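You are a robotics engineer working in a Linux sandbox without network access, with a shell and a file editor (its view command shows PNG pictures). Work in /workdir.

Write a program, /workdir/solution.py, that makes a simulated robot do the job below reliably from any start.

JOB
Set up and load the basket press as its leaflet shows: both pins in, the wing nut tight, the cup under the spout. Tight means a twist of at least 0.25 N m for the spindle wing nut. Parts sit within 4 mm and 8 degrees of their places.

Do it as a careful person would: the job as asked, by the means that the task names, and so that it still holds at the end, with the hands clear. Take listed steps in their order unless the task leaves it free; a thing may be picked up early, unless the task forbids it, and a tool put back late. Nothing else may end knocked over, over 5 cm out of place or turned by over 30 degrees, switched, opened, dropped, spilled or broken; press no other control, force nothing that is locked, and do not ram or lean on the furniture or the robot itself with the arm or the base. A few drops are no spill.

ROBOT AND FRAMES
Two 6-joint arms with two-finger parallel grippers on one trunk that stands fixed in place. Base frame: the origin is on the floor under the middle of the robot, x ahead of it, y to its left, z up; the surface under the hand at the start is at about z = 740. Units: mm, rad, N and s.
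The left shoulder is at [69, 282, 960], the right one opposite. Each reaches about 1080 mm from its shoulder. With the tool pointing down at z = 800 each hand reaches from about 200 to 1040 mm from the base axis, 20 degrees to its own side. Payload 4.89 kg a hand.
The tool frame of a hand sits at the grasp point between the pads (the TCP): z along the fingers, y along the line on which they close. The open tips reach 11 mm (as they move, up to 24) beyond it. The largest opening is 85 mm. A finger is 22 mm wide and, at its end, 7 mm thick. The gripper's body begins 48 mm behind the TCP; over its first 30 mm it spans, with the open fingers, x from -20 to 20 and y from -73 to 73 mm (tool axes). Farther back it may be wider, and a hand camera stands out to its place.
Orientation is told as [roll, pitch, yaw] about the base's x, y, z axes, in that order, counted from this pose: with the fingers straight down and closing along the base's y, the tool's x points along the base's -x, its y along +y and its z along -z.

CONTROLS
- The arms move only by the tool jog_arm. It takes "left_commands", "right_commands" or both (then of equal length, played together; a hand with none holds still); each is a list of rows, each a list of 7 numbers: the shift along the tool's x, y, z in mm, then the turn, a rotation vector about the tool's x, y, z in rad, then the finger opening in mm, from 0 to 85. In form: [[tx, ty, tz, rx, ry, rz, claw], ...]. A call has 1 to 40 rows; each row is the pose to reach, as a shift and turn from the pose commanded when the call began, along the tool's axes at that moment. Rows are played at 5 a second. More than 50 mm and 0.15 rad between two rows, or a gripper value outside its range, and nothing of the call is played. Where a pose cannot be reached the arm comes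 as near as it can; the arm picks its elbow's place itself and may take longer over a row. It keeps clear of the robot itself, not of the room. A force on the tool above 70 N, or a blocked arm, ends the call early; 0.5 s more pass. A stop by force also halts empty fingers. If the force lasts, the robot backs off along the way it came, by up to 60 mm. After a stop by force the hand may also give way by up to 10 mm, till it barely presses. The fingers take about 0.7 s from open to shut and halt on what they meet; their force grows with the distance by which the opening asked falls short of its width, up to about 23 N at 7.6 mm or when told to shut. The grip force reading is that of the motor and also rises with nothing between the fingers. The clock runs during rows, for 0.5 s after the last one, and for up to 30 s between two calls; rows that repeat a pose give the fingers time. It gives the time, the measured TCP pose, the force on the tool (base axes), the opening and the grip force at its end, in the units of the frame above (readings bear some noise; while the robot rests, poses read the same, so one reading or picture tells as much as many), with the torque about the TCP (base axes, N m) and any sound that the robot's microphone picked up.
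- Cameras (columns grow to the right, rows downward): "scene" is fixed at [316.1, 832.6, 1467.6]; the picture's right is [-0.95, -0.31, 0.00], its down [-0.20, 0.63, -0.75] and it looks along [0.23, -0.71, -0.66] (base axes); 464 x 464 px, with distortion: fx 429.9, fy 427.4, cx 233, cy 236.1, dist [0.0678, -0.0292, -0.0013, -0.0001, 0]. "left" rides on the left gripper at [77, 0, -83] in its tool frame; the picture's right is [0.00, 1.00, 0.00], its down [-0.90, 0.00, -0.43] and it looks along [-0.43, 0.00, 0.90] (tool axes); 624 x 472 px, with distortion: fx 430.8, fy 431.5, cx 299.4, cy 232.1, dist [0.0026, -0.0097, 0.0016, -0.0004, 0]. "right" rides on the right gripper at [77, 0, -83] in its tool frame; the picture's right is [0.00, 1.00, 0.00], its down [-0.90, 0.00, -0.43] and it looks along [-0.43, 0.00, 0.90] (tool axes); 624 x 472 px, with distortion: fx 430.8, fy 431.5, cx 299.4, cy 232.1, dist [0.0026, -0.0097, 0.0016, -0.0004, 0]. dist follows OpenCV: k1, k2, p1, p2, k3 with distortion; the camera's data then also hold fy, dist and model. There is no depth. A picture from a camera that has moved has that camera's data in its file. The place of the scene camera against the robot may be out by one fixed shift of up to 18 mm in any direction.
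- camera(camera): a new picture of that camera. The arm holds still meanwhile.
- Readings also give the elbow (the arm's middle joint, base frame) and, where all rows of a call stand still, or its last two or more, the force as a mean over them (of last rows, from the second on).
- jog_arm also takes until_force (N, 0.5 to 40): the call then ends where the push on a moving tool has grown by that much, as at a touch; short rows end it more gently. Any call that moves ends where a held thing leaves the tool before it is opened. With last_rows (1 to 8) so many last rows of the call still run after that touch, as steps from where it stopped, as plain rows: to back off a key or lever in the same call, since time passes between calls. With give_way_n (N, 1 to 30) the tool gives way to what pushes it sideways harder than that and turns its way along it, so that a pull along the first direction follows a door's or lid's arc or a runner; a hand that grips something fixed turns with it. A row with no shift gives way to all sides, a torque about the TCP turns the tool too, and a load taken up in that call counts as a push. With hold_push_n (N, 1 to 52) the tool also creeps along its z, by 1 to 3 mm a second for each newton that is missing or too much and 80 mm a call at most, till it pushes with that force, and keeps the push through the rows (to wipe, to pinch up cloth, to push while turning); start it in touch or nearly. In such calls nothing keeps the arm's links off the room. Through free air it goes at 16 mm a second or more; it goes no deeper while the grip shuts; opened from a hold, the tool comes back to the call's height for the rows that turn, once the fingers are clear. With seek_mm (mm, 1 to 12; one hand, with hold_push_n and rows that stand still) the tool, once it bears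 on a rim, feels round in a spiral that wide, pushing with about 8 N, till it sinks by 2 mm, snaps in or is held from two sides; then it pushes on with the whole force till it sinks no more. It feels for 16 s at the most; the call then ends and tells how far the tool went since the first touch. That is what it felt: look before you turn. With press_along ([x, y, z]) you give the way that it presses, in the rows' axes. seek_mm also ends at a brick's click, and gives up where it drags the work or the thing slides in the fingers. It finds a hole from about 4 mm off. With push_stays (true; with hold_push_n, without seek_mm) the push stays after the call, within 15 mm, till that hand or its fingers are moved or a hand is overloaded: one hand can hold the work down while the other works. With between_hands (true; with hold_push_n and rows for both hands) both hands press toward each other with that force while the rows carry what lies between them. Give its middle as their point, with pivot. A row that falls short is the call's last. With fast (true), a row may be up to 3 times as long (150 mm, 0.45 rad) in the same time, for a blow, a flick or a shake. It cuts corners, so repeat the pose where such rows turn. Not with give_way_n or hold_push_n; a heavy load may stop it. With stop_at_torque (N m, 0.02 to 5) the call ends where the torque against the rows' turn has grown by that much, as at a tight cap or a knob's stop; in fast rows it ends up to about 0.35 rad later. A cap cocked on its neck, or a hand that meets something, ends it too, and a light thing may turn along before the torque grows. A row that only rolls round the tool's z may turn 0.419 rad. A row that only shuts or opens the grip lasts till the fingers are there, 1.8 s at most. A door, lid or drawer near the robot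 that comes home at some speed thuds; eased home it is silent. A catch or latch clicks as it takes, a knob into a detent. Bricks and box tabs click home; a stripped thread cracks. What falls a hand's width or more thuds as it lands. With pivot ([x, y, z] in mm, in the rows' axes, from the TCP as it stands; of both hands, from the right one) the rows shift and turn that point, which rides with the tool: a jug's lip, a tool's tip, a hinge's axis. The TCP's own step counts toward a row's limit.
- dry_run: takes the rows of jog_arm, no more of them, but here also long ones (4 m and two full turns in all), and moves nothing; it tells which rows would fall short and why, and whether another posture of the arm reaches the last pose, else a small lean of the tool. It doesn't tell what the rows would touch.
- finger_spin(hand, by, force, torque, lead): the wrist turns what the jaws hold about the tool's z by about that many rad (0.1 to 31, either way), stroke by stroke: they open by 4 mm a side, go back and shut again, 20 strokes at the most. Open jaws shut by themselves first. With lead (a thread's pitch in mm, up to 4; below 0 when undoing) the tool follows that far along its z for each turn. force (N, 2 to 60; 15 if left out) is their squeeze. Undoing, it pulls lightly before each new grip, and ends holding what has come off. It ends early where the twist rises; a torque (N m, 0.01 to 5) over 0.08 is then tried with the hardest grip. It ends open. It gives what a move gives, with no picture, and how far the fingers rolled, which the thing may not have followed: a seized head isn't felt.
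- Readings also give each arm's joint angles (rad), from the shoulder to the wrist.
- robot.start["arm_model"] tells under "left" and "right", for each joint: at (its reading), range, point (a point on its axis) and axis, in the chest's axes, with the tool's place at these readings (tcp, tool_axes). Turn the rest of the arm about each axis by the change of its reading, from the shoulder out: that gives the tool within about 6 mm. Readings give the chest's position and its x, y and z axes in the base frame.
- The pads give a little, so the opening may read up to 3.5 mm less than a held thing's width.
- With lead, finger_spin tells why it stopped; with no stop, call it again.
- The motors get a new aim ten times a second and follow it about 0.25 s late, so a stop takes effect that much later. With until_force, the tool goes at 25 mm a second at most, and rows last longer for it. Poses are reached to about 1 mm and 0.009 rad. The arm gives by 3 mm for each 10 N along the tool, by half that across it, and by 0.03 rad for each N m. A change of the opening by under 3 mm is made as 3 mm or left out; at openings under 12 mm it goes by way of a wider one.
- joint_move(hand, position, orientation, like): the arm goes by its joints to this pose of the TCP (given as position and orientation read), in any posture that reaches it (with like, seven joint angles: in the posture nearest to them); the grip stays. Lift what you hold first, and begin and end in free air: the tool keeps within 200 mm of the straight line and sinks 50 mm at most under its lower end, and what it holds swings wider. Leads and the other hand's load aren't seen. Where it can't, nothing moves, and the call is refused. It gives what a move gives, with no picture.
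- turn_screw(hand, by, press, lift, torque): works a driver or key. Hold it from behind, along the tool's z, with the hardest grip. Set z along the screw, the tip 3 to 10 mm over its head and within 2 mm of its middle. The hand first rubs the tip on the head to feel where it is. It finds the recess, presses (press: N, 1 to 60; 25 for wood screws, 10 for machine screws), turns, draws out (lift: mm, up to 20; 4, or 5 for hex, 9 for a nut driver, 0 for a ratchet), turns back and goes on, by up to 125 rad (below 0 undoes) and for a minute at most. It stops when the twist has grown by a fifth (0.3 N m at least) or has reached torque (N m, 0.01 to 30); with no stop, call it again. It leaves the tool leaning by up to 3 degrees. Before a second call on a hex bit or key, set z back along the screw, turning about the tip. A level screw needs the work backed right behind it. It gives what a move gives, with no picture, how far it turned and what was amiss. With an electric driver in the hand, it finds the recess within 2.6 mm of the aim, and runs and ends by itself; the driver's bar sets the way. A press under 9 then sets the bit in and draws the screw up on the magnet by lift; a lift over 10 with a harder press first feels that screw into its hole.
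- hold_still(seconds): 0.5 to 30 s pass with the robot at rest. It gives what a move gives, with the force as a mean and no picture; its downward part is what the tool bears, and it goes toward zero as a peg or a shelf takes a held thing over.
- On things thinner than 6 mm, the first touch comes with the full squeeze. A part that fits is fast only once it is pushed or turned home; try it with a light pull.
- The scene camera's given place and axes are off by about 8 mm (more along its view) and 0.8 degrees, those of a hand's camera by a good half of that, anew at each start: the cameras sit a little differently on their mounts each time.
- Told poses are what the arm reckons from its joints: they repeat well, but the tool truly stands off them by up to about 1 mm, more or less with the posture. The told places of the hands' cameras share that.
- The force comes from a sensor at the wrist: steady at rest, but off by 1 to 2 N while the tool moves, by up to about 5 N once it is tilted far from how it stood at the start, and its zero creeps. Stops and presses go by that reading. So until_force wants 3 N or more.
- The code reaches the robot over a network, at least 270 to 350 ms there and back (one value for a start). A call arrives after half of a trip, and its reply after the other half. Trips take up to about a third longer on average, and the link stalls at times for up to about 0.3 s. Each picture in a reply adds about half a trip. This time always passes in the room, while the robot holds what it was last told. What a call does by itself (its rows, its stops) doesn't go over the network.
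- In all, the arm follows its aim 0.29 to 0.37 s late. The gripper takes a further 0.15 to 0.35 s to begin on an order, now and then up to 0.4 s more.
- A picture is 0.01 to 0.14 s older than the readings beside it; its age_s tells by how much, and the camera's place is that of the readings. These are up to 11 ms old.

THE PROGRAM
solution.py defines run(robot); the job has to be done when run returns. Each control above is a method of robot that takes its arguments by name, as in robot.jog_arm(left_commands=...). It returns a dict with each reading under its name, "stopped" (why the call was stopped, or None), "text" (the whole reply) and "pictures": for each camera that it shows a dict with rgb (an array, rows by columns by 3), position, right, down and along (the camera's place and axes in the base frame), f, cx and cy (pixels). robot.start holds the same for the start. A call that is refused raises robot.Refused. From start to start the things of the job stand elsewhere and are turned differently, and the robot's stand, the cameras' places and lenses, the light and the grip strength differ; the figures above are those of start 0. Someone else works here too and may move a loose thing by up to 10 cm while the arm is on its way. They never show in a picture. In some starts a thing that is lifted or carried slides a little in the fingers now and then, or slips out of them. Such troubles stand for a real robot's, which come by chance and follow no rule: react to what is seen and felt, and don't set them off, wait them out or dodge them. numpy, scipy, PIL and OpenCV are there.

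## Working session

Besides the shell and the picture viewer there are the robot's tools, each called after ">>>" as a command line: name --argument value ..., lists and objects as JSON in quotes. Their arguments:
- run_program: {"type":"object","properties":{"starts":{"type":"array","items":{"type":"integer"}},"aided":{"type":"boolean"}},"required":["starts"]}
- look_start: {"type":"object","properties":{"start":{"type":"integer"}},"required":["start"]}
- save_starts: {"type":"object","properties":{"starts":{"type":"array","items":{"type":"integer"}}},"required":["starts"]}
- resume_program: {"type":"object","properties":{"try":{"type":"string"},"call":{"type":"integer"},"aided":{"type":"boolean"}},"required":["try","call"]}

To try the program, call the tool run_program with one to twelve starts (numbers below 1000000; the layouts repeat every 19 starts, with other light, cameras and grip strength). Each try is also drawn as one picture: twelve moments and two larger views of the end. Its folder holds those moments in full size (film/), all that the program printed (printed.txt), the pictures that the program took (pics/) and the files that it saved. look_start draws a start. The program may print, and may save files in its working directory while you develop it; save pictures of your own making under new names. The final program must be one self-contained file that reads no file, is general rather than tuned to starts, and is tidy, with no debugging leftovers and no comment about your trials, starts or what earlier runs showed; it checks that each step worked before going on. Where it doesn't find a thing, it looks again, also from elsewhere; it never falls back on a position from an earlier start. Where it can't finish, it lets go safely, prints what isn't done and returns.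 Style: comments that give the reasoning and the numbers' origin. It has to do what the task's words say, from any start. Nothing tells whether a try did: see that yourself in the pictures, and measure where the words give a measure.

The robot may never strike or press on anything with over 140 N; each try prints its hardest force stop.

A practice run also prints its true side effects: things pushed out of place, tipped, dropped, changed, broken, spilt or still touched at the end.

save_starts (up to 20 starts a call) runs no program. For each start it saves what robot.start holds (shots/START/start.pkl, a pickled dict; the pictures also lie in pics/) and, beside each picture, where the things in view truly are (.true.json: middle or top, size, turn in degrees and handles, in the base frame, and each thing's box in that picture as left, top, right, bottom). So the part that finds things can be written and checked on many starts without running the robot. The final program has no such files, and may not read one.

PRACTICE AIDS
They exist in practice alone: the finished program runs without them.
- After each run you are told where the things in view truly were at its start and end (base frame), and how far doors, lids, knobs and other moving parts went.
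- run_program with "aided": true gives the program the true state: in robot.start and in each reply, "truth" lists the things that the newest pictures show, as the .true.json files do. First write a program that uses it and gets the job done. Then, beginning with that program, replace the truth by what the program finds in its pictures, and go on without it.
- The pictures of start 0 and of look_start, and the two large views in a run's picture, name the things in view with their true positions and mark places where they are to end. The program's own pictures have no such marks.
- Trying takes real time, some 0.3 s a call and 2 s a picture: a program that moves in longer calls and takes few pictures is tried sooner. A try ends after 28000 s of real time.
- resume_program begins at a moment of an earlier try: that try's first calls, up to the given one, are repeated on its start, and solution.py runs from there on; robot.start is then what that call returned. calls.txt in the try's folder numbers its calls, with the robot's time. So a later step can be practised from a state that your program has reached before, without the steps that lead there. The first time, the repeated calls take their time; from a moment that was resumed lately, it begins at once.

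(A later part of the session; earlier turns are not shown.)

>>> run_program --starts '[113,200,201,202,203,204,205,206,207,208,209,210]' --aided true

```text
start 113: the program ran to its end; ended at 1720 s after 619 calls; force stops 0; side effects: none; picture: runs/036_start113/film.png
truly, at the start (base frame, mm): black-hooped basket half middle [710.0, 190.0, 776.0], turned 90.0 degrees; silver-hooped basket half middle [589.0, 135.0, 776.0], turned -67.0 degrees; basket pin middle [685.0, -320.0, 747.0], turned -168.0 degrees; mash bag middle [413.0, 46.0, 766.0], turned 85.0 degrees; half-moon board middle [518.0, -223.0, 747.0], turned -80.0 degrees; press block middle [600.0, -234.0, 753.0], turned -23.0 degrees; basket pin middle [736.0, -82.0, 750.0], turned 131.0 degrees; mash bag middle [445.0, 201.0, 766.0], turned -37.0 degrees; half-moon board middle [486.0, -348.0, 747.0], turned -152.0 degrees; press block middle [409.0, -130.0, 753.0], turned -163.0 degrees; thrust plate middle [612.0, -386.0, 751.0], turned 77.0 degrees; must cup middle [528.0, 374.0, 761.0], turned 177.0 degrees; spindle wing nut middle [706.0, -231.0, 752.0], turned -51.0 degrees
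truly, at the end (base frame, mm): black-hooped basket half middle [661.0, -40.0, 842.0], turned -90.0 degrees; silver-hooped basket half middle [609.0, -40.0, 842.0], turned 90.0 degrees; basket pin middle [635.0, 37.0, 860.0], turned 129.0 degrees; mash bag middle [609.0, -41.0, 832.0], turned 90.0 degrees; half-moon board middle [661.0, -39.0, 865.0], turned -90.0 degrees; press block middle [635.0, -20.0, 885.0], turned -90.0 degrees; basket pin middle [635.0, -117.0, 860.0], turned -136.0 degrees; half-moon board middle [609.0, -39.0, 865.0], turned -89.0 degrees; press block middle [634.0, -60.0, 885.0], turned -90.0 degrees; thrust plate middle [634.0, -40.0, 909.0], turned 83.0 degrees; must cup middle [517.0, -41.0, 769.0], turned 87.0 degrees; spindle wing nut middle [635.0, -40.0, 932.0], turned 147.0 degrees; siphon leaflet middle [571.0, -660.0, 873.0], turned 90.0 degrees; filter plate middle [475.0, 550.0, 746.0], turned -90.0 degrees
silver-hooped half: the silver-hooped half was dropped on purpose
first pin: the pin was dropped on purpose
front board: the half-moon board was dropped on purpose
cup: the cup was dropped on purpose
cup: the fingers met something on the way to the cup
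The press is set up and loaded.

start 200: the program ran to its end; ended at 2524 s after 835 calls; force stops 0; side effects: none; picture: runs/036_start200/film.png
truly, at the start (base frame, mm): black-hooped basket half middle [741.0, 208.0, 776.0], turned -87.0 degrees; silver-hooped basket half middle [628.0, 230.0, 776.0], turned 73.0 degrees; basket pin middle [728.0, -156.0, 747.0], turned 53.0 degrees; mash bag middle [468.0, 227.0, 766.0], turned -24.0 degrees; half-moon board middle [462.0, 68.0, 747.0], turned -86.0 degrees; press block middle [779.0, -202.0, 753.0], turned -1.0 degrees; basket pin middle [693.0, -257.0, 747.0], turned 59.0 degrees; mash bag middle [639.0, 384.0, 766.0], turned 16.0 degrees; half-moon board middle [475.0, -288.0, 747.0], turned 54.0 degrees; press block middle [637.0, -185.0, 753.0], turned -111.0 degrees; thrust plate middle [604.0, -283.0, 751.0], turned -141.0 degrees; must cup middle [869.0, 294.0, 761.0], turned -10.0 degrees; spindle wing nut middle [910.0, -322.0, 752.0], turned -10.0 degrees; siphon leaflet middle [621.0, -610.0, 873.0], turned 90.0 degrees; pin block middle [765.0, -305.0, 751.0], turned -90.0 degrees
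truly, at the end (base frame, mm): black-hooped basket half middle [712.0, 10.0, 842.0], turned -90.0 degrees; silver-hooped basket half middle [660.0, 10.0, 842.0], turned 90.0 degrees; basket pin middle [685.0, -68.0, 860.0], turned 155.0 degrees; mash bag middle [660.0, 9.0, 832.0], turned 93.0 degrees; half-moon board middle [658.0, 8.0, 865.0], turned 92.0 degrees; press block middle [685.0, 30.0, 885.0], turned 90.0 degrees; basket pin middle [685.0, 87.0, 860.0], turned -103.0 degrees; half-moon board middle [712.0, 10.0, 865.0], turned -90.0 degrees; press block middle [685.0, -9.0, 885.0], turned 90.0 degrees; thrust plate middle [685.0, 10.0, 909.0], turned -115.0 degrees; must cup middle [869.0, 294.0, 761.0], turned -10.0 degrees; spindle wing nut middle [685.0, 10.0, 932.0], turned -125.0 degrees; siphon leaflet middle [621.0, -610.0, 873.0], turned 90.0 degrees; filter plate middle [525.0, 600.0, 746.0], turned -90.0 degrees
black-hooped half: the black-hooped half slipped out of the fingers
black-hooped half: the black-hooped half was dropped on purpose
black-hooped half: the black-hooped half was dropped on purpose
silver-hooped half: the silver-hooped half was dropped on purpose
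first pin: the pin slipped out of the fingers
first pin: the pin was dropped on purpose
second pin: the pin was dropped on purpose
back mash bag: the mash bag was dropped on purpose
front mash bag: the mash bag was dropped on purpose
back board: the half-moon board was dropped on purpose
first block: the press block was dropped on purpose
second block: the press block was dropped on purpose
Stopped: TIME UP
Not done: cup

start 201: the program ran to its end; ended at 2389 s after 810 calls; force stops 0; side effects: none; picture: runs/036_start201/film.png
truly, at the start (base frame, mm): black-hooped basket half middle [704.0, 268.0, 776.0], turned -81.0 degrees; silver-hooped basket half middle [551.0, 241.0, 776.0], turned -170.0 degrees; basket pin middle [632.0, -127.0, 747.0], turned 138.0 degrees; mash bag middle [486.0, 116.0, 766.0], turned -82.0 degrees; half-moon board middle [517.0, -24.0, 747.0], turned 142.0 degrees; press block middle [772.0, -97.0, 753.0], turned 176.0 degrees; basket pin middle [590.0, -207.0, 747.0], turned -128.0 degrees; mash bag middle [554.0, 366.0, 766.0], turned 124.0 degrees; half-moon board middle [434.0, -181.0, 747.0], turned 59.0 degrees; press block middle [870.0, -234.0, 753.0], turned 174.0 degrees; thrust plate middle [910.0, -322.0, 751.0], turned 178.0 degrees; must cup middle [831.0, 381.0, 761.0], turned 87.0 degrees; spindle wing nut middle [718.0, -245.0, 752.0], turned -34.0 degrees
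truly, at the end (base frame, mm): black-hooped basket half middle [761.0, 60.0, 842.0], turned -90.0 degrees; silver-hooped basket half middle [709.0, 60.0, 842.0], turned 90.0 degrees; basket pin middle [734.0, 137.0, 860.0], turned -30.0 degrees; half-moon board middle [708.0, 60.0, 865.0], turned 85.0 degrees; press block middle [735.0, 40.0, 885.0], turned -90.0 degrees; basket pin middle [735.0, -17.0, 860.0], turned 177.0 degrees; half-moon board middle [761.0, 57.0, 865.0], turned -99.0 degrees; press block middle [735.0, 80.0, 885.0], turned 89.0 degrees; thrust plate middle [735.0, 59.0, 909.0], turned 54.0 degrees; must cup middle [531.0, -1.0, 761.0], turned -120.0 degrees; spindle wing nut middle [735.0, 60.0, 932.0], turned -26.0 degrees
black-hooped half: the black-hooped half was dropped on purpose
silver-hooped half: the silver-hooped half was dropped on purpose
first pin: the pin is not between the pads
first pin: the pin was dropped on purpose
back mash bag: the mash bag was dropped on purpose
front mash bag: the mash bag was dropped on purpose
first block: the press block was dropped on purpose
second block: the press block was dropped on purpose
thrust plate: the thrust plate was dropped on purpose
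wing nut: the wing nut was dropped on purpose
cup: the cup was dropped on purpose
cup: the cup slipped out of the fingers
Stopped: TIME UP
Not done: back board, cup

start 202: the program ran to its end; ended at 2344 s after 792 calls; force stops 0; side effects: bp nut was dropped, not set down; bp plate was dropped, not set down; bp bag2 was dropped, not set down; picture: runs/036_start202/film.png
truly, at the start (base frame, mm): black-hooped basket half middle [890.0, 473.0, 776.0], turned -177.0 degrees; silver-hooped basket half middle [753.0, 281.0, 776.0], turned -170.0 degrees; basket pin middle [659.0, -232.0, 747.0], turned 13.0 degrees; mash bag middle [492.0, 204.0, 766.0], turned -101.0 degrees; half-moon board middle [645.0, -69.0, 747.0], turned 178.0 degrees; press block middle [481.0, 60.0, 753.0], turned -28.0 degrees; basket pin middle [812.0, -23.0, 747.0], turned 109.0 degrees; mash bag middle [596.0, 280.0, 766.0], turned -60.0 degrees; half-moon board middle [484.0, -260.0, 747.0], turned -50.0 degrees; press block middle [527.0, -55.0, 753.0], turned -27.0 degrees; thrust plate middle [821.0, -104.0, 751.0], turned -113.0 degrees; must cup middle [649.0, 424.0, 761.0], turned 161.0 degrees; spindle wing nut middle [944.0, -166.0, 752.0], turned -114.0 degrees; thrust collar middle [595.0, 575.0, 744.0], turned -90.0 degrees; thrust collar middle [677.0, 575.0, 744.0], turned -90.0 degrees; star nut middle [739.0, 575.0, 750.0], turned -90.0 degrees
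truly, at the end (base frame, mm): black-hooped basket half middle [761.0, 110.0, 842.0], turned -90.0 degrees; silver-hooped basket half middle [708.0, 110.0, 842.0], turned 90.0 degrees; basket pin middle [735.0, 33.0, 860.0], turned -107.0 degrees; half-moon board middle [761.0, 108.0, 865.0], turned -98.0 degrees; press block middle [734.0, 129.0, 885.0], turned 90.0 degrees; basket pin middle [735.0, 186.0, 860.0], turned 119.0 degrees; mash bag middle [711.0, 110.0, 832.0], turned 90.0 degrees; half-moon board middle [708.0, 110.0, 865.0], turned 86.0 degrees; press block middle [735.0, 90.0, 885.0], turned 90.0 degrees; thrust plate middle [735.0, 110.0, 909.0], turned -164.0 degrees; must cup middle [619.0, 110.0, 769.0], turned 122.0 degrees; spindle wing nut middle [735.0, 110.0, 932.0], turned 8.0 degrees
black-hooped half: the black-hooped half was dropped on purpose
first pin: the pin was dropped on purpose
first pin: the pin needs another grasp
first pin: the pin was dropped on purpose
back mash bag: the mash bag was dropped on purpose
front mash bag: the mash bag was dropped on purpose
back board: the half-moon board was dropped on purpose
first block: the press block was dropped on purpose
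second block: the press block was dropped on purpose
thrust plate: the thrust plate was dropped on purpose
wing nut: the wing nut was dropped on purpose
cup: the cup was dropped on purpose
Not done: back board

start 203: the program ran to its end; ended at 2445 s after 792 calls; force stops 0; side effects: none; picture: runs/036_start203/film.png
truly, at the start (base frame, mm): black-hooped basket half middle [751.0, 342.0, 776.0], turned -86.0 degrees; silver-hooped basket half middle [589.0, 288.0, 776.0], turned 67.0 degrees; basket pin middle [889.0, -233.0, 747.0], turned 23.0 degrees; mash bag middle [478.0, 73.0, 766.0], turned -56.0 degrees; half-moon board middle [620.0, -24.0, 747.0], turned 31.0 degrees; press block middle [482.0, -103.0, 753.0], turned -18.0 degrees; basket pin middle [831.0, -272.0, 747.0], turned -166.0 degrees; mash bag middle [428.0, 247.0, 766.0], turned -41.0 degrees; half-moon board middle [634.0, -230.0, 747.0], turned 25.0 degrees; press block middle [594.0, -136.0, 753.0], turned -93.0 degrees; thrust plate middle [860.0, -113.0, 751.0], turned 120.0 degrees; must cup middle [707.0, 517.0, 761.0], turned -85.0 degrees; spindle wing nut middle [746.0, -73.0, 752.0], turned 72.0 degrees; pin block middle [765.0, -205.0, 751.0], turned -90.0 degrees; siphon leaflet middle [621.0, -510.0, 873.0], turned 90.0 degrees; press leaflet middle [916.0, 163.0, 873.0], turned -93.0 degrees
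truly, at the end (base frame, mm): black-hooped basket half middle [711.0, 110.0, 842.0], turned -90.0 degrees; silver-hooped basket half middle [659.0, 111.0, 842.0], turned 89.0 degrees; basket pin middle [685.0, 187.0, 860.0], turned -125.0 degrees; mash bag middle [711.0, 109.0, 832.0], turned -86.0 degrees; half-moon board middle [711.0, 111.0, 865.0], turned 89.0 degrees; press block middle [493.0, -110.0, 753.0], turned -12.0 degrees; basket pin middle [685.0, 33.0, 860.0], turned -149.0 degrees; mash bag middle [658.0, 109.0, 832.0], turned -89.0 degrees; half-moon board middle [660.0, 112.0, 865.0], turned 88.0 degrees; press block middle [602.0, -170.0, 751.0], turned 93.0 degrees; thrust plate middle [860.0, -113.0, 751.0], turned 120.0 degrees; must cup middle [707.0, 517.0, 761.0], turned -85.0 degrees; spindle wing nut middle [746.0, -73.0, 752.0], turned 72.0 degrees; siphon leaflet middle [621.0, -510.0, 873.0], turned 90.0 degrees; thrust collar middle [545.0, 575.0, 744.0], turned -90.0 degrees; filter plate middle [525.0, 700.0, 746.0], turned -90.0 degrees
black-hooped half: the black-hooped half was dropped on purpose
black-hooped half: the black-hooped half does not go into its place
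black-hooped half: the black-hooped half cannot be set down as it is held
black-hooped half: the black-hooped half was dropped on purpose
second pin: the pin was dropped on purpose
second pin: the pin was dropped on purpose
second pin: the pin has swung in the fingers
second pin: the pin is not where it had been
back mash bag: the mash bag was dropped on purpose
back mash bag: the mash bag was dropped on purpose
front mash bag: the mash bag was dropped on purpose
front mash bag: the mash bag was dropped on purpose
front mash bag: the mash bag is not between the pads
front mash bag: the mash bag could not be stood upright
front mash bag: the mash bag was dropped on purpose
back board: the half-moon board was dropped on purpose
first block: the press block was dropped on purpose
Stopped: TIME UP
Not done: first block, second block, thrust plate, wing nut, cup

start 204: the program ran to its end; ended at 1996 s after 701 calls; force stops 0; side effects: none; picture: runs/036_start204/film.png
truly, at the start (base frame, mm): black-hooped basket half middle [386.0, 358.0, 776.0], turned 86.0 degrees; silver-hooped basket half middle [633.0, 301.0, 776.0], turned 144.0 degrees; basket pin middle [514.0, -34.0, 747.0], turned 63.0 degrees; mash bag middle [592.0, 460.0, 766.0], turned 73.0 degrees; half-moon board middle [504.0, -141.0, 747.0], turned 82.0 degrees; press block middle [695.0, -40.0, 753.0], turned -70.0 degrees; basket pin middle [548.0, -293.0, 746.0], turned 25.0 degrees; mash bag middle [413.0, 142.0, 766.0], turned 68.0 degrees; half-moon board middle [407.0, 2.0, 747.0], turned 131.0 degrees; press block middle [667.0, -136.0, 753.0], turned 101.0 degrees; thrust plate middle [635.0, -219.0, 751.0], turned 41.0 degrees; must cup middle [695.0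, 490.0, 761.0], turned 170.0 degrees; spindle wing nut middle [938.0, -222.0, 752.0], turned -150.0 degrees
truly, at the end (base frame, mm): black-hooped basket half middle [711.0, 110.0, 842.0], turned -90.0 degrees; silver-hooped basket half middle [659.0, 110.0, 842.0], turned 90.0 degrees; basket pin middle [685.0, 33.0, 860.0], turned -153.0 degrees; mash bag middle [662.0, 110.0, 832.0], turned 90.0 degrees; half-moon board middle [658.0, 110.0, 865.0], turned -94.0 degrees; press block middle [685.0, 90.0, 885.0], turned 90.0 degrees; basket pin middle [685.0, 187.0, 860.0], turned -116.0 degrees; half-moon board middle [711.0, 108.0, 865.0], turned -98.0 degrees; press block middle [685.0, 130.0, 885.0], turned 90.0 degrees; thrust plate middle [685.0, 110.0, 909.0], turned 38.0 degrees; must cup middle [569.0, 110.0, 769.0], turned -115.0 degrees; spindle wing nut middle [685.0, 110.0, 932.0], turned 147.0 degrees; siphon leaflet middle [597.0, -521.0, 873.0], turned 102.0 degrees; thrust collar middle [545.0, 575.0, 744.0], turned -90.0 degrees; filter plate middle [525.0, 700.0, 746.0], turned -90.0 degrees
black-hooped half: the black-hooped half was dropped on purpose
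second pin: the pin needs another grasp
second pin: the pin is not between the pads
second pin: the pin needs another grasp
second pin: the pin is not between the pads
second pin: the pin is not between the pads
second pin: the pin was dropped on purpose
back mash bag: the mash bag was dropped on purpose
front mash bag: the mash bag was dropped on purpose
back board: the half-moon board was dropped on purpose
second block: the press block was dropped on purpose
Not done: back board

start 205: the program ran to its end; ended at 2056 s after 720 calls; force stops 0; side effects: none; picture: runs/036_start205/film.png
truly, at the start (base frame, mm): black-hooped basket half middle [719.0, 270.0, 776.0], turned -99.0 degrees; silver-hooped basket half middle [610.0, 237.0, 776.0], turned 98.0 degrees; basket pin middle [614.0, -147.0, 747.0], turned 51.0 degrees; mash bag middle [410.0, 0.0, 766.0], turned -125.0 degrees; half-moon board middle [491.0, -151.0, 747.0], turned -91.0 degrees; press block middle [442.0, -265.0, 753.0], turned 36.0 degrees; basket pin middle [709.0, -143.0, 747.0], turned 46.0 degrees; mash bag middle [354.0, 201.0, 766.0], turned 57.0 degrees; half-moon board middle [616.0, -344.0, 747.0], turned 177.0 degrees; press block middle [323.0, -256.0, 753.0], turned -130.0 degrees; thrust plate middle [608.0, -251.0, 751.0], turned -5.0 degrees; must cup middle [520.0, 410.0, 761.0], turned 82.0 degrees; spindle wing nut middle [724.0, -200.0, 752.0], turned -10.0 degrees
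truly, at the end (base frame, mm): black-hooped basket half middle [661.0, 10.0, 842.0], turned -90.0 degrees; silver-hooped basket half middle [608.0, 11.0, 842.0], turned 90.0 degrees; basket pin middle [634.0, 87.0, 860.0], turned -42.0 degrees; half-moon board middle [660.0, 11.0, 865.0], turned -90.0 degrees; press block middle [635.0, 28.0, 885.0], turned -90.0 degrees; basket pin middle [635.0, -67.0, 860.0], turned -133.0 degrees; mash bag middle [610.0, 10.0, 832.0], turned -91.0 degrees; half-moon board middle [609.0, 11.0, 865.0], turned 90.0 degrees; press block middle [634.0, -10.0, 885.0], turned -90.0 degrees; thrust plate middle [635.0, 9.0, 909.0], turned -6.0 degrees; must cup middle [518.0, 10.0, 769.0], turned -60.0 degrees; spindle wing nut middle [635.0, 10.0, 932.0], turned -123.0 degrees; siphon leaflet middle [571.0, -610.0, 873.0], turned 90.0 degrees; filter plate middle [475.0, 600.0, 746.0], turned -90.0 degrees; thrust collar middle [495.0, 475.0, 744.0], turned -90.0 degrees
silver-hooped half: the silver-hooped half slipped out of the fingers
silver-hooped half: the silver-hooped half slipped out of the fingers
silver-hooped half: the silver-hooped half was dropped on purpose
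first pin: the pin was dropped on purpose
back mash bag: the mash bag was dropped on purpose
front board: the half-moon board is not between the pads
second block: the press block was dropped on purpose
cup: the cup was dropped on purpose
cup: the cup was dropped on purpose
cup: the cup slipped out of the fingers
The press is set up and loaded.

start 206: the program ran to its end; ended at 2255 s after 778 calls; force stops 0; side effects: none; picture: runs/036_start206/film.png
truly, at the start (base frame, mm): black-hooped basket half middle [754.0, 337.0, 776.0], turned -91.0 degrees; silver-hooped basket half middle [612.0, 234.0, 776.0], turned 58.0 degrees; basket pin middle [545.0, -119.0, 747.0], turned 24.0 degrees; mash bag middle [415.0, 150.0, 766.0], turned 23.0 degrees; half-moon board middle [426.0, -41.0, 747.0], turned 91.0 degrees; press block middle [735.0, -101.0, 753.0], turned 20.0 degrees; basket pin middle [476.0, -153.0, 747.0], turned -57.0 degrees; mash bag middle [523.0, 411.0, 766.0], turned 103.0 degrees; half-moon board middle [459.0, -249.0, 747.0], turned -112.0 degrees; press block middle [619.0, -152.0, 753.0], turned -87.0 degrees; thrust plate middle [573.0, -246.0, 751.0], turned -73.0 degrees; must cup middle [666.0, 438.0, 761.0], turned 82.0 degrees; spindle wing nut middle [875.0, -273.0, 752.0], turned 94.0 degrees; pin block middle [765.0, -255.0, 751.0], turned -90.0 degrees; siphon leaflet middle [621.0, -560.0, 873.0], turned 90.0 degrees; press leaflet middle [908.0, 34.0, 873.0], turned -88.0 degrees
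truly, at the end (base frame, mm): black-hooped basket half middle [711.0, 60.0, 842.0], turned -90.0 degrees; silver-hooped basket half middle [659.0, 61.0, 842.0], turned 89.0 degrees; basket pin middle [685.0, 137.0, 860.0], turned -62.0 degrees; half-moon board middle [711.0, 62.0, 865.0], turned -81.0 degrees; press block middle [685.0, 79.0, 885.0], turned -90.0 degrees; basket pin middle [684.0, -17.0, 860.0], turned -142.0 degrees; mash bag middle [660.0, 61.0, 832.0], turned 94.0 degrees; half-moon board middle [658.0, 60.0, 865.0], turned 94.0 degrees; press block middle [684.0, 39.0, 885.0], turned 90.0 degrees; thrust plate middle [686.0, 60.0, 909.0], turned -69.0 degrees; must cup middle [569.0, 60.0, 769.0], turned 158.0 degrees; spindle wing nut middle [685.0, 60.0, 932.0], turned -32.0 degrees; siphon leaflet middle [621.0, -560.0, 873.0], turned 90.0 degrees; filter plate middle [525.0, 650.0, 746.0], turned -90.0 degrees
black-hooped half: the black-hooped half slipped out of the fingers
black-hooped half: the black-hooped half was dropped on purpose
black-hooped half: the black-hooped half was dropped on purpose
second pin: the pin was dropped on purpose
front mash bag: the front mash bag does not go into its place
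front mash bag: the mash bag was dropped on purpose
back board: the half-moon board was dropped on purpose
second block: the press block was dropped on purpose
wing nut: the wing nut was dropped on purpose
wing nut: the wing nut slipped out of the fingers
Not done: back board

start 207: the program ran to its end; ended at 2150 s after 729 calls; force stops 0; side effects: none; picture: runs/036_start207/film.png
truly, at the start (base frame, mm): black-hooped basket half middle [609.0, 220.0, 776.0], turned -169.0 degrees; silver-hooped basket half middle [380.0, 24.0, 776.0], turned 170.0 degrees; basket pin middle [634.0, -227.0, 747.0], turned 19.0 degrees; mash bag middle [416.0, 160.0, 766.0], turned -141.0 degrees; half-moon board middle [462.0, -122.0, 747.0], turned -119.0 degrees; press block middle [627.0, -130.0, 753.0], turned -157.0 degrees; basket pin middle [741.0, -26.0, 747.0], turned 168.0 degrees; mash bag middle [358.0, 283.0, 766.0], turned -64.0 degrees; half-moon board middle [441.0, -279.0, 747.0], turned 41.0 degrees; press block middle [813.0, -251.0, 753.0], turned -34.0 degrees; thrust plate middle [725.0, -358.0, 751.0], turned 76.0 degrees; must cup middle [557.0, 363.0, 761.0], turned -140.0 degrees; spindle wing nut middle [732.0, -85.0, 752.0], turned 59.0 degrees; pin block middle [715.0, -255.0, 751.0], turned -90.0 degrees
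truly, at the end (base frame, mm): black-hooped basket half middle [661.0, 60.0, 842.0], turned -90.0 degrees; silver-hooped basket half middle [608.0, 60.0, 842.0], turned 90.0 degrees; basket pin middle [635.0, -17.0, 860.0], turned 57.0 degrees; half-moon board middle [661.0, 62.0, 865.0], turned -82.0 degrees; press block middle [634.0, 80.0, 885.0], turned -90.0 degrees; basket pin middle [635.0, 137.0, 860.0], turned 6.0 degrees; mash bag middle [609.0, 60.0, 832.0], turned 91.0 degrees; half-moon board middle [608.0, 59.0, 865.0], turned 94.0 degrees; press block middle [634.0, 40.0, 885.0], turned 90.0 degrees; thrust plate middle [635.0, 60.0, 909.0], turned 137.0 degrees; must cup middle [519.0, 60.0, 769.0], turned 114.0 degrees; spindle wing nut middle [635.0, 60.0, 932.0], turned -36.0 degrees; siphon leaflet middle [571.0, -560.0, 873.0], turned 90.0 degrees; filter plate middle [475.0, 650.0, 746.0], turned -90.0 degrees; thrust collar middle [495.0, 525.0, 744.0], turned -90.0 degrees
black-hooped half: the black-hooped half was dropped on purpose
silver-hooped half: the silver-hooped half does not go into its place
first pin: the pin was dropped on purpose
second pin: the pin was dropped on purpose
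back mash bag: the mash bag was dropped on purpose
front board: the half-moon board slipped out of the fingers
first block: the press block was dropped on purpose
thrust plate: the thrust plate was dropped on purpose
Not done: back board

start 208: the program ran to its end; ended at 2413 s after 715 calls; force stops 0; side effects: bp bag2 was dropped, not set down; bp bag1 was dropped, not set down; picture: runs/036_start208/film.png
truly, at the start (base frame, mm): black-hooped basket half middle [710.0, 190.0, 776.0], turned 90.0 degrees; silver-hooped basket half middle [589.0, 135.0, 776.0], turned -67.0 degrees; basket pin middle [685.0, -320.0, 747.0], turned -168.0 degrees; mash bag middle [413.0, 46.0, 766.0], turned 85.0 degrees; half-moon board middle [518.0, -224.0, 747.0], turned -80.0 degrees; press block middle [600.0, -234.0, 753.0], turned -23.0 degrees; basket pin middle [736.0, -82.0, 750.0], turned 131.0 degrees; mash bag middle [445.0, 201.0, 766.0], turned -37.0 degrees; half-moon board middle [486.0, -348.0, 747.0], turned -152.0 degrees; press block middle [409.0, -130.0, 753.0], turned -163.0 degrees; thrust plate middle [612.0, -387.0, 751.0], turned 77.0 degrees; must cup middle [528.0, 373.0, 761.0], turned 177.0 degrees; spindle wing nut middle [706.0, -231.0, 752.0], turned -51.0 degrees; pin block middle [715.0, -355.0, 751.0], turned -90.0 degrees
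truly, at the end (base frame, mm): black-hooped basket half middle [661.0, -40.0, 842.0], turned -91.0 degrees; silver-hooped basket half middle [609.0, -40.0, 842.0], turned 89.0 degrees; basket pin middle [768.0, 52.0, 747.0], turned 166.0 degrees; mash bag middle [609.0, -41.0, 832.0], turned 91.0 degrees; half-moon board middle [608.0, -39.0, 865.0], turned 83.0 degrees; press block middle [600.0, -234.0, 753.0], turned -23.0 degrees; basket pin middle [634.0, -117.0, 860.0], turned -153.0 degrees; mash bag middle [662.0, -40.0, 832.0], turned -91.0 degrees; half-moon board middle [660.0, -44.0, 865.0], turned -101.0 degrees; press block middle [409.0, -130.0, 753.0], turned -163.0 degrees; thrust plate middle [612.0, -387.0, 751.0], turned 77.0 degrees; must cup middle [528.0, 373.0, 761.0], turned 177.0 degrees; spindle wing nut middle [706.0, -231.0, 752.0], turned -51.0 degrees; siphon leaflet middle [571.0, -660.0, 873.0], turned 90.0 degrees; filter plate middle [475.0, 550.0, 746.0], turned -90.0 degrees
black-hooped half: the black-hooped half is not between the pads
first pin: the pin was dropped on purpose
first pin: the pin slipped out of the fingers
second pin: no grasp was found for the pin
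FAILED second pin no grasp, twice
back mash bag: the mash bag was dropped on purpose
back mash bag: the mash bag was dropped on purpose
back mash bag: the mash bag was dropped on purpose
back mash bag: the mash bag is not between the pads
back mash bag: the mash bag could not be stood upright
front mash bag: the mash bag is not between the pads
front mash bag: the mash bag could not be stood upright
front mash bag: the mash bag was dropped on purpose
back board: the half-moon board was dropped on purpose
Stopped: TIME UP
Not done: second pin, back board, front board, first block, second block, thrust plate, wing nut, cup

start 209: the program ran to its end; ended at 2322 s after 787 calls; force stops 0; side effects: none; picture: runs/036_start209/film.png
truly, at the start (base frame, mm): black-hooped basket half middle [758.0, 398.0, 776.0], turned -54.0 degrees; silver-hooped basket half middle [613.0, 275.0, 776.0], turned 85.0 degrees; basket pin middle [798.0, -199.0, 747.0], turned -80.0 degrees; mash bag middle [494.0, 273.0, 766.0], turned -139.0 degrees; half-moon board middle [517.0, -110.0, 747.0], turned -90.0 degrees; press block middle [364.0, 52.0, 753.0], turned 55.0 degrees; basket pin middle [496.0, -271.0, 747.0], turned 52.0 degrees; mash bag middle [405.0, 446.0, 766.0], turned 180.0 degrees; half-moon board middle [409.0, -186.0, 747.0], turned -22.0 degrees; press block middle [436.0, -92.0, 753.0], turned 141.0 degrees; thrust plate middle [603.0, -199.0, 751.0], turned -15.0 degrees; must cup middle [576.0, 452.0, 761.0], turned 137.0 degrees; spindle wing nut middle [638.0, -101.0, 752.0], turned -62.0 degrees; pin block middle [715.0, -255.0, 751.0], turned -90.0 degrees; star nut middle [639.0, 525.0, 750.0], turned -90.0 degrees
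truly, at the end (base frame, mm): black-hooped basket half middle [661.0, 60.0, 842.0], turned -90.0 degrees; silver-hooped basket half middle [608.0, 60.0, 842.0], turned 90.0 degrees; basket pin middle [635.0, -17.0, 860.0], turned -144.0 degrees; half-moon board middle [609.0, 60.0, 865.0], turned 95.0 degrees; press block middle [635.0, 80.0, 885.0], turned 90.0 degrees; basket pin middle [635.0, 137.0, 860.0], turned -102.0 degrees; half-moon board middle [661.0, 62.0, 865.0], turned -82.0 degrees; press block middle [635.0, 40.0, 885.0], turned 90.0 degrees; thrust plate middle [636.0, 59.0, 909.0], turned -22.0 degrees; must cup middle [520.0, 60.0, 769.0], turned -153.0 degrees; spindle wing nut middle [635.0, 60.0, 932.0], turned 147.0 degrees; siphon leaflet middle [571.0, -560.0, 873.0], turned 90.0 degrees; filter plate middle [475.0, 650.0, 746.0], turned -90.0 degrees; thrust collar middle [495.0, 525.0, 744.0], turned -90.0 degrees
black-hooped half: the black-hooped half was dropped on purpose
silver-hooped half: the silver-hooped half was dropped on purpose
second pin: the pin was dropped on purpose
back mash bag: the mash bag was dropped on purpose
back board: the half-moon board was dropped on purpose
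first block: the press block was dropped on purpose
second block: the press block was dropped on purpose
cup: the cup was dropped on purpose
Not done: back board

start 210: the program ran to its end; ended at 2404 s after 722 calls; force stops 0; side effects: none; picture: runs/036_start210/film.png
truly, at the start (base frame, mm): black-hooped basket half middle [704.0, 279.0, 776.0], turned 89.0 degrees; silver-hooped basket half middle [556.0, 144.0, 776.0], turned 165.0 degrees; basket pin middle [751.0, -79.0, 747.0], turned -137.0 degrees; mash bag middle [396.0, 89.0, 766.0], turned -62.0 degrees; half-moon board middle [418.0, -214.0, 747.0], turned 25.0 degrees; press block middle [477.0, -407.0, 753.0], turned -108.0 degrees; basket pin middle [658.0, -322.0, 747.0], turned 145.0 degrees; mash bag middle [530.0, 275.0, 766.0], turned -73.0 degrees; half-moon board middle [407.0, -66.0, 747.0], turned 39.0 degrees; press block middle [404.0, -294.0, 753.0], turned -82.0 degrees; thrust plate middle [588.0, -310.0, 751.0], turned -2.0 degrees; must cup middle [385.0, 268.0, 761.0], turned -30.0 degrees; spindle wing nut middle [803.0, -351.0, 752.0], turned 42.0 degrees; siphon leaflet middle [571.0, -660.0, 873.0], turned 90.0 degrees; pin block middle [715.0, -355.0, 751.0], turned -90.0 degrees; cork ring middle [870.0, -535.0, 749.0], turned -90.0 degrees
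truly, at the end (base frame, mm): black-hooped basket half middle [661.0, -40.0, 842.0], turned -90.0 degrees; silver-hooped basket half middle [609.0, -39.0, 842.0], turned 89.0 degrees; basket pin middle [634.0, -117.0, 860.0], turned -155.0 degrees; mash bag middle [611.0, -39.0, 832.0], turned 92.0 degrees; half-moon board middle [661.0, -42.0, 865.0], turned -99.0 degrees; press block middle [477.0, -407.0, 753.0], turned -108.0 degrees; basket pin middle [636.0, 37.0, 860.0], turned 143.0 degrees; mash bag middle [661.0, -39.0, 832.0], turned -89.0 degrees; half-moon board middle [401.0, -99.0, 747.0], turned 24.0 degrees; press block middle [404.0, -294.0, 753.0], turned -82.0 degrees; thrust plate middle [587.0, -310.0, 751.0], turned -3.0 degrees; must cup middle [385.0, 268.0, 761.0], turned -30.0 degrees; spindle wing nut middle [803.0, -351.0, 752.0], turned 42.0 degrees; siphon leaflet middle [571.0, -660.0, 873.0], turned 90.0 degrees; filter plate middle [475.0, 550.0, 746.0], turned -90.0 degrees
first pin: the pin was dropped on purpose
first pin: the pin cannot be set down as it is held
first pin: the pin could not be stood upright
second pin: the pin is not between the pads
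second pin: the pin is not between the pads
second pin: the pin needs another grasp
second pin: the pin needs another grasp
second pin: the pin is not between the pads
second pin: the pin is not between the pads
second pin: the pin was dropped on purpose
front mash bag: the front mash bag does not go into its place
front board: the half-moon board was dropped on purpose
Stopped: TIME UP
Not done: back board, front board, first block, second block, thrust plate, wing nut, cup
```

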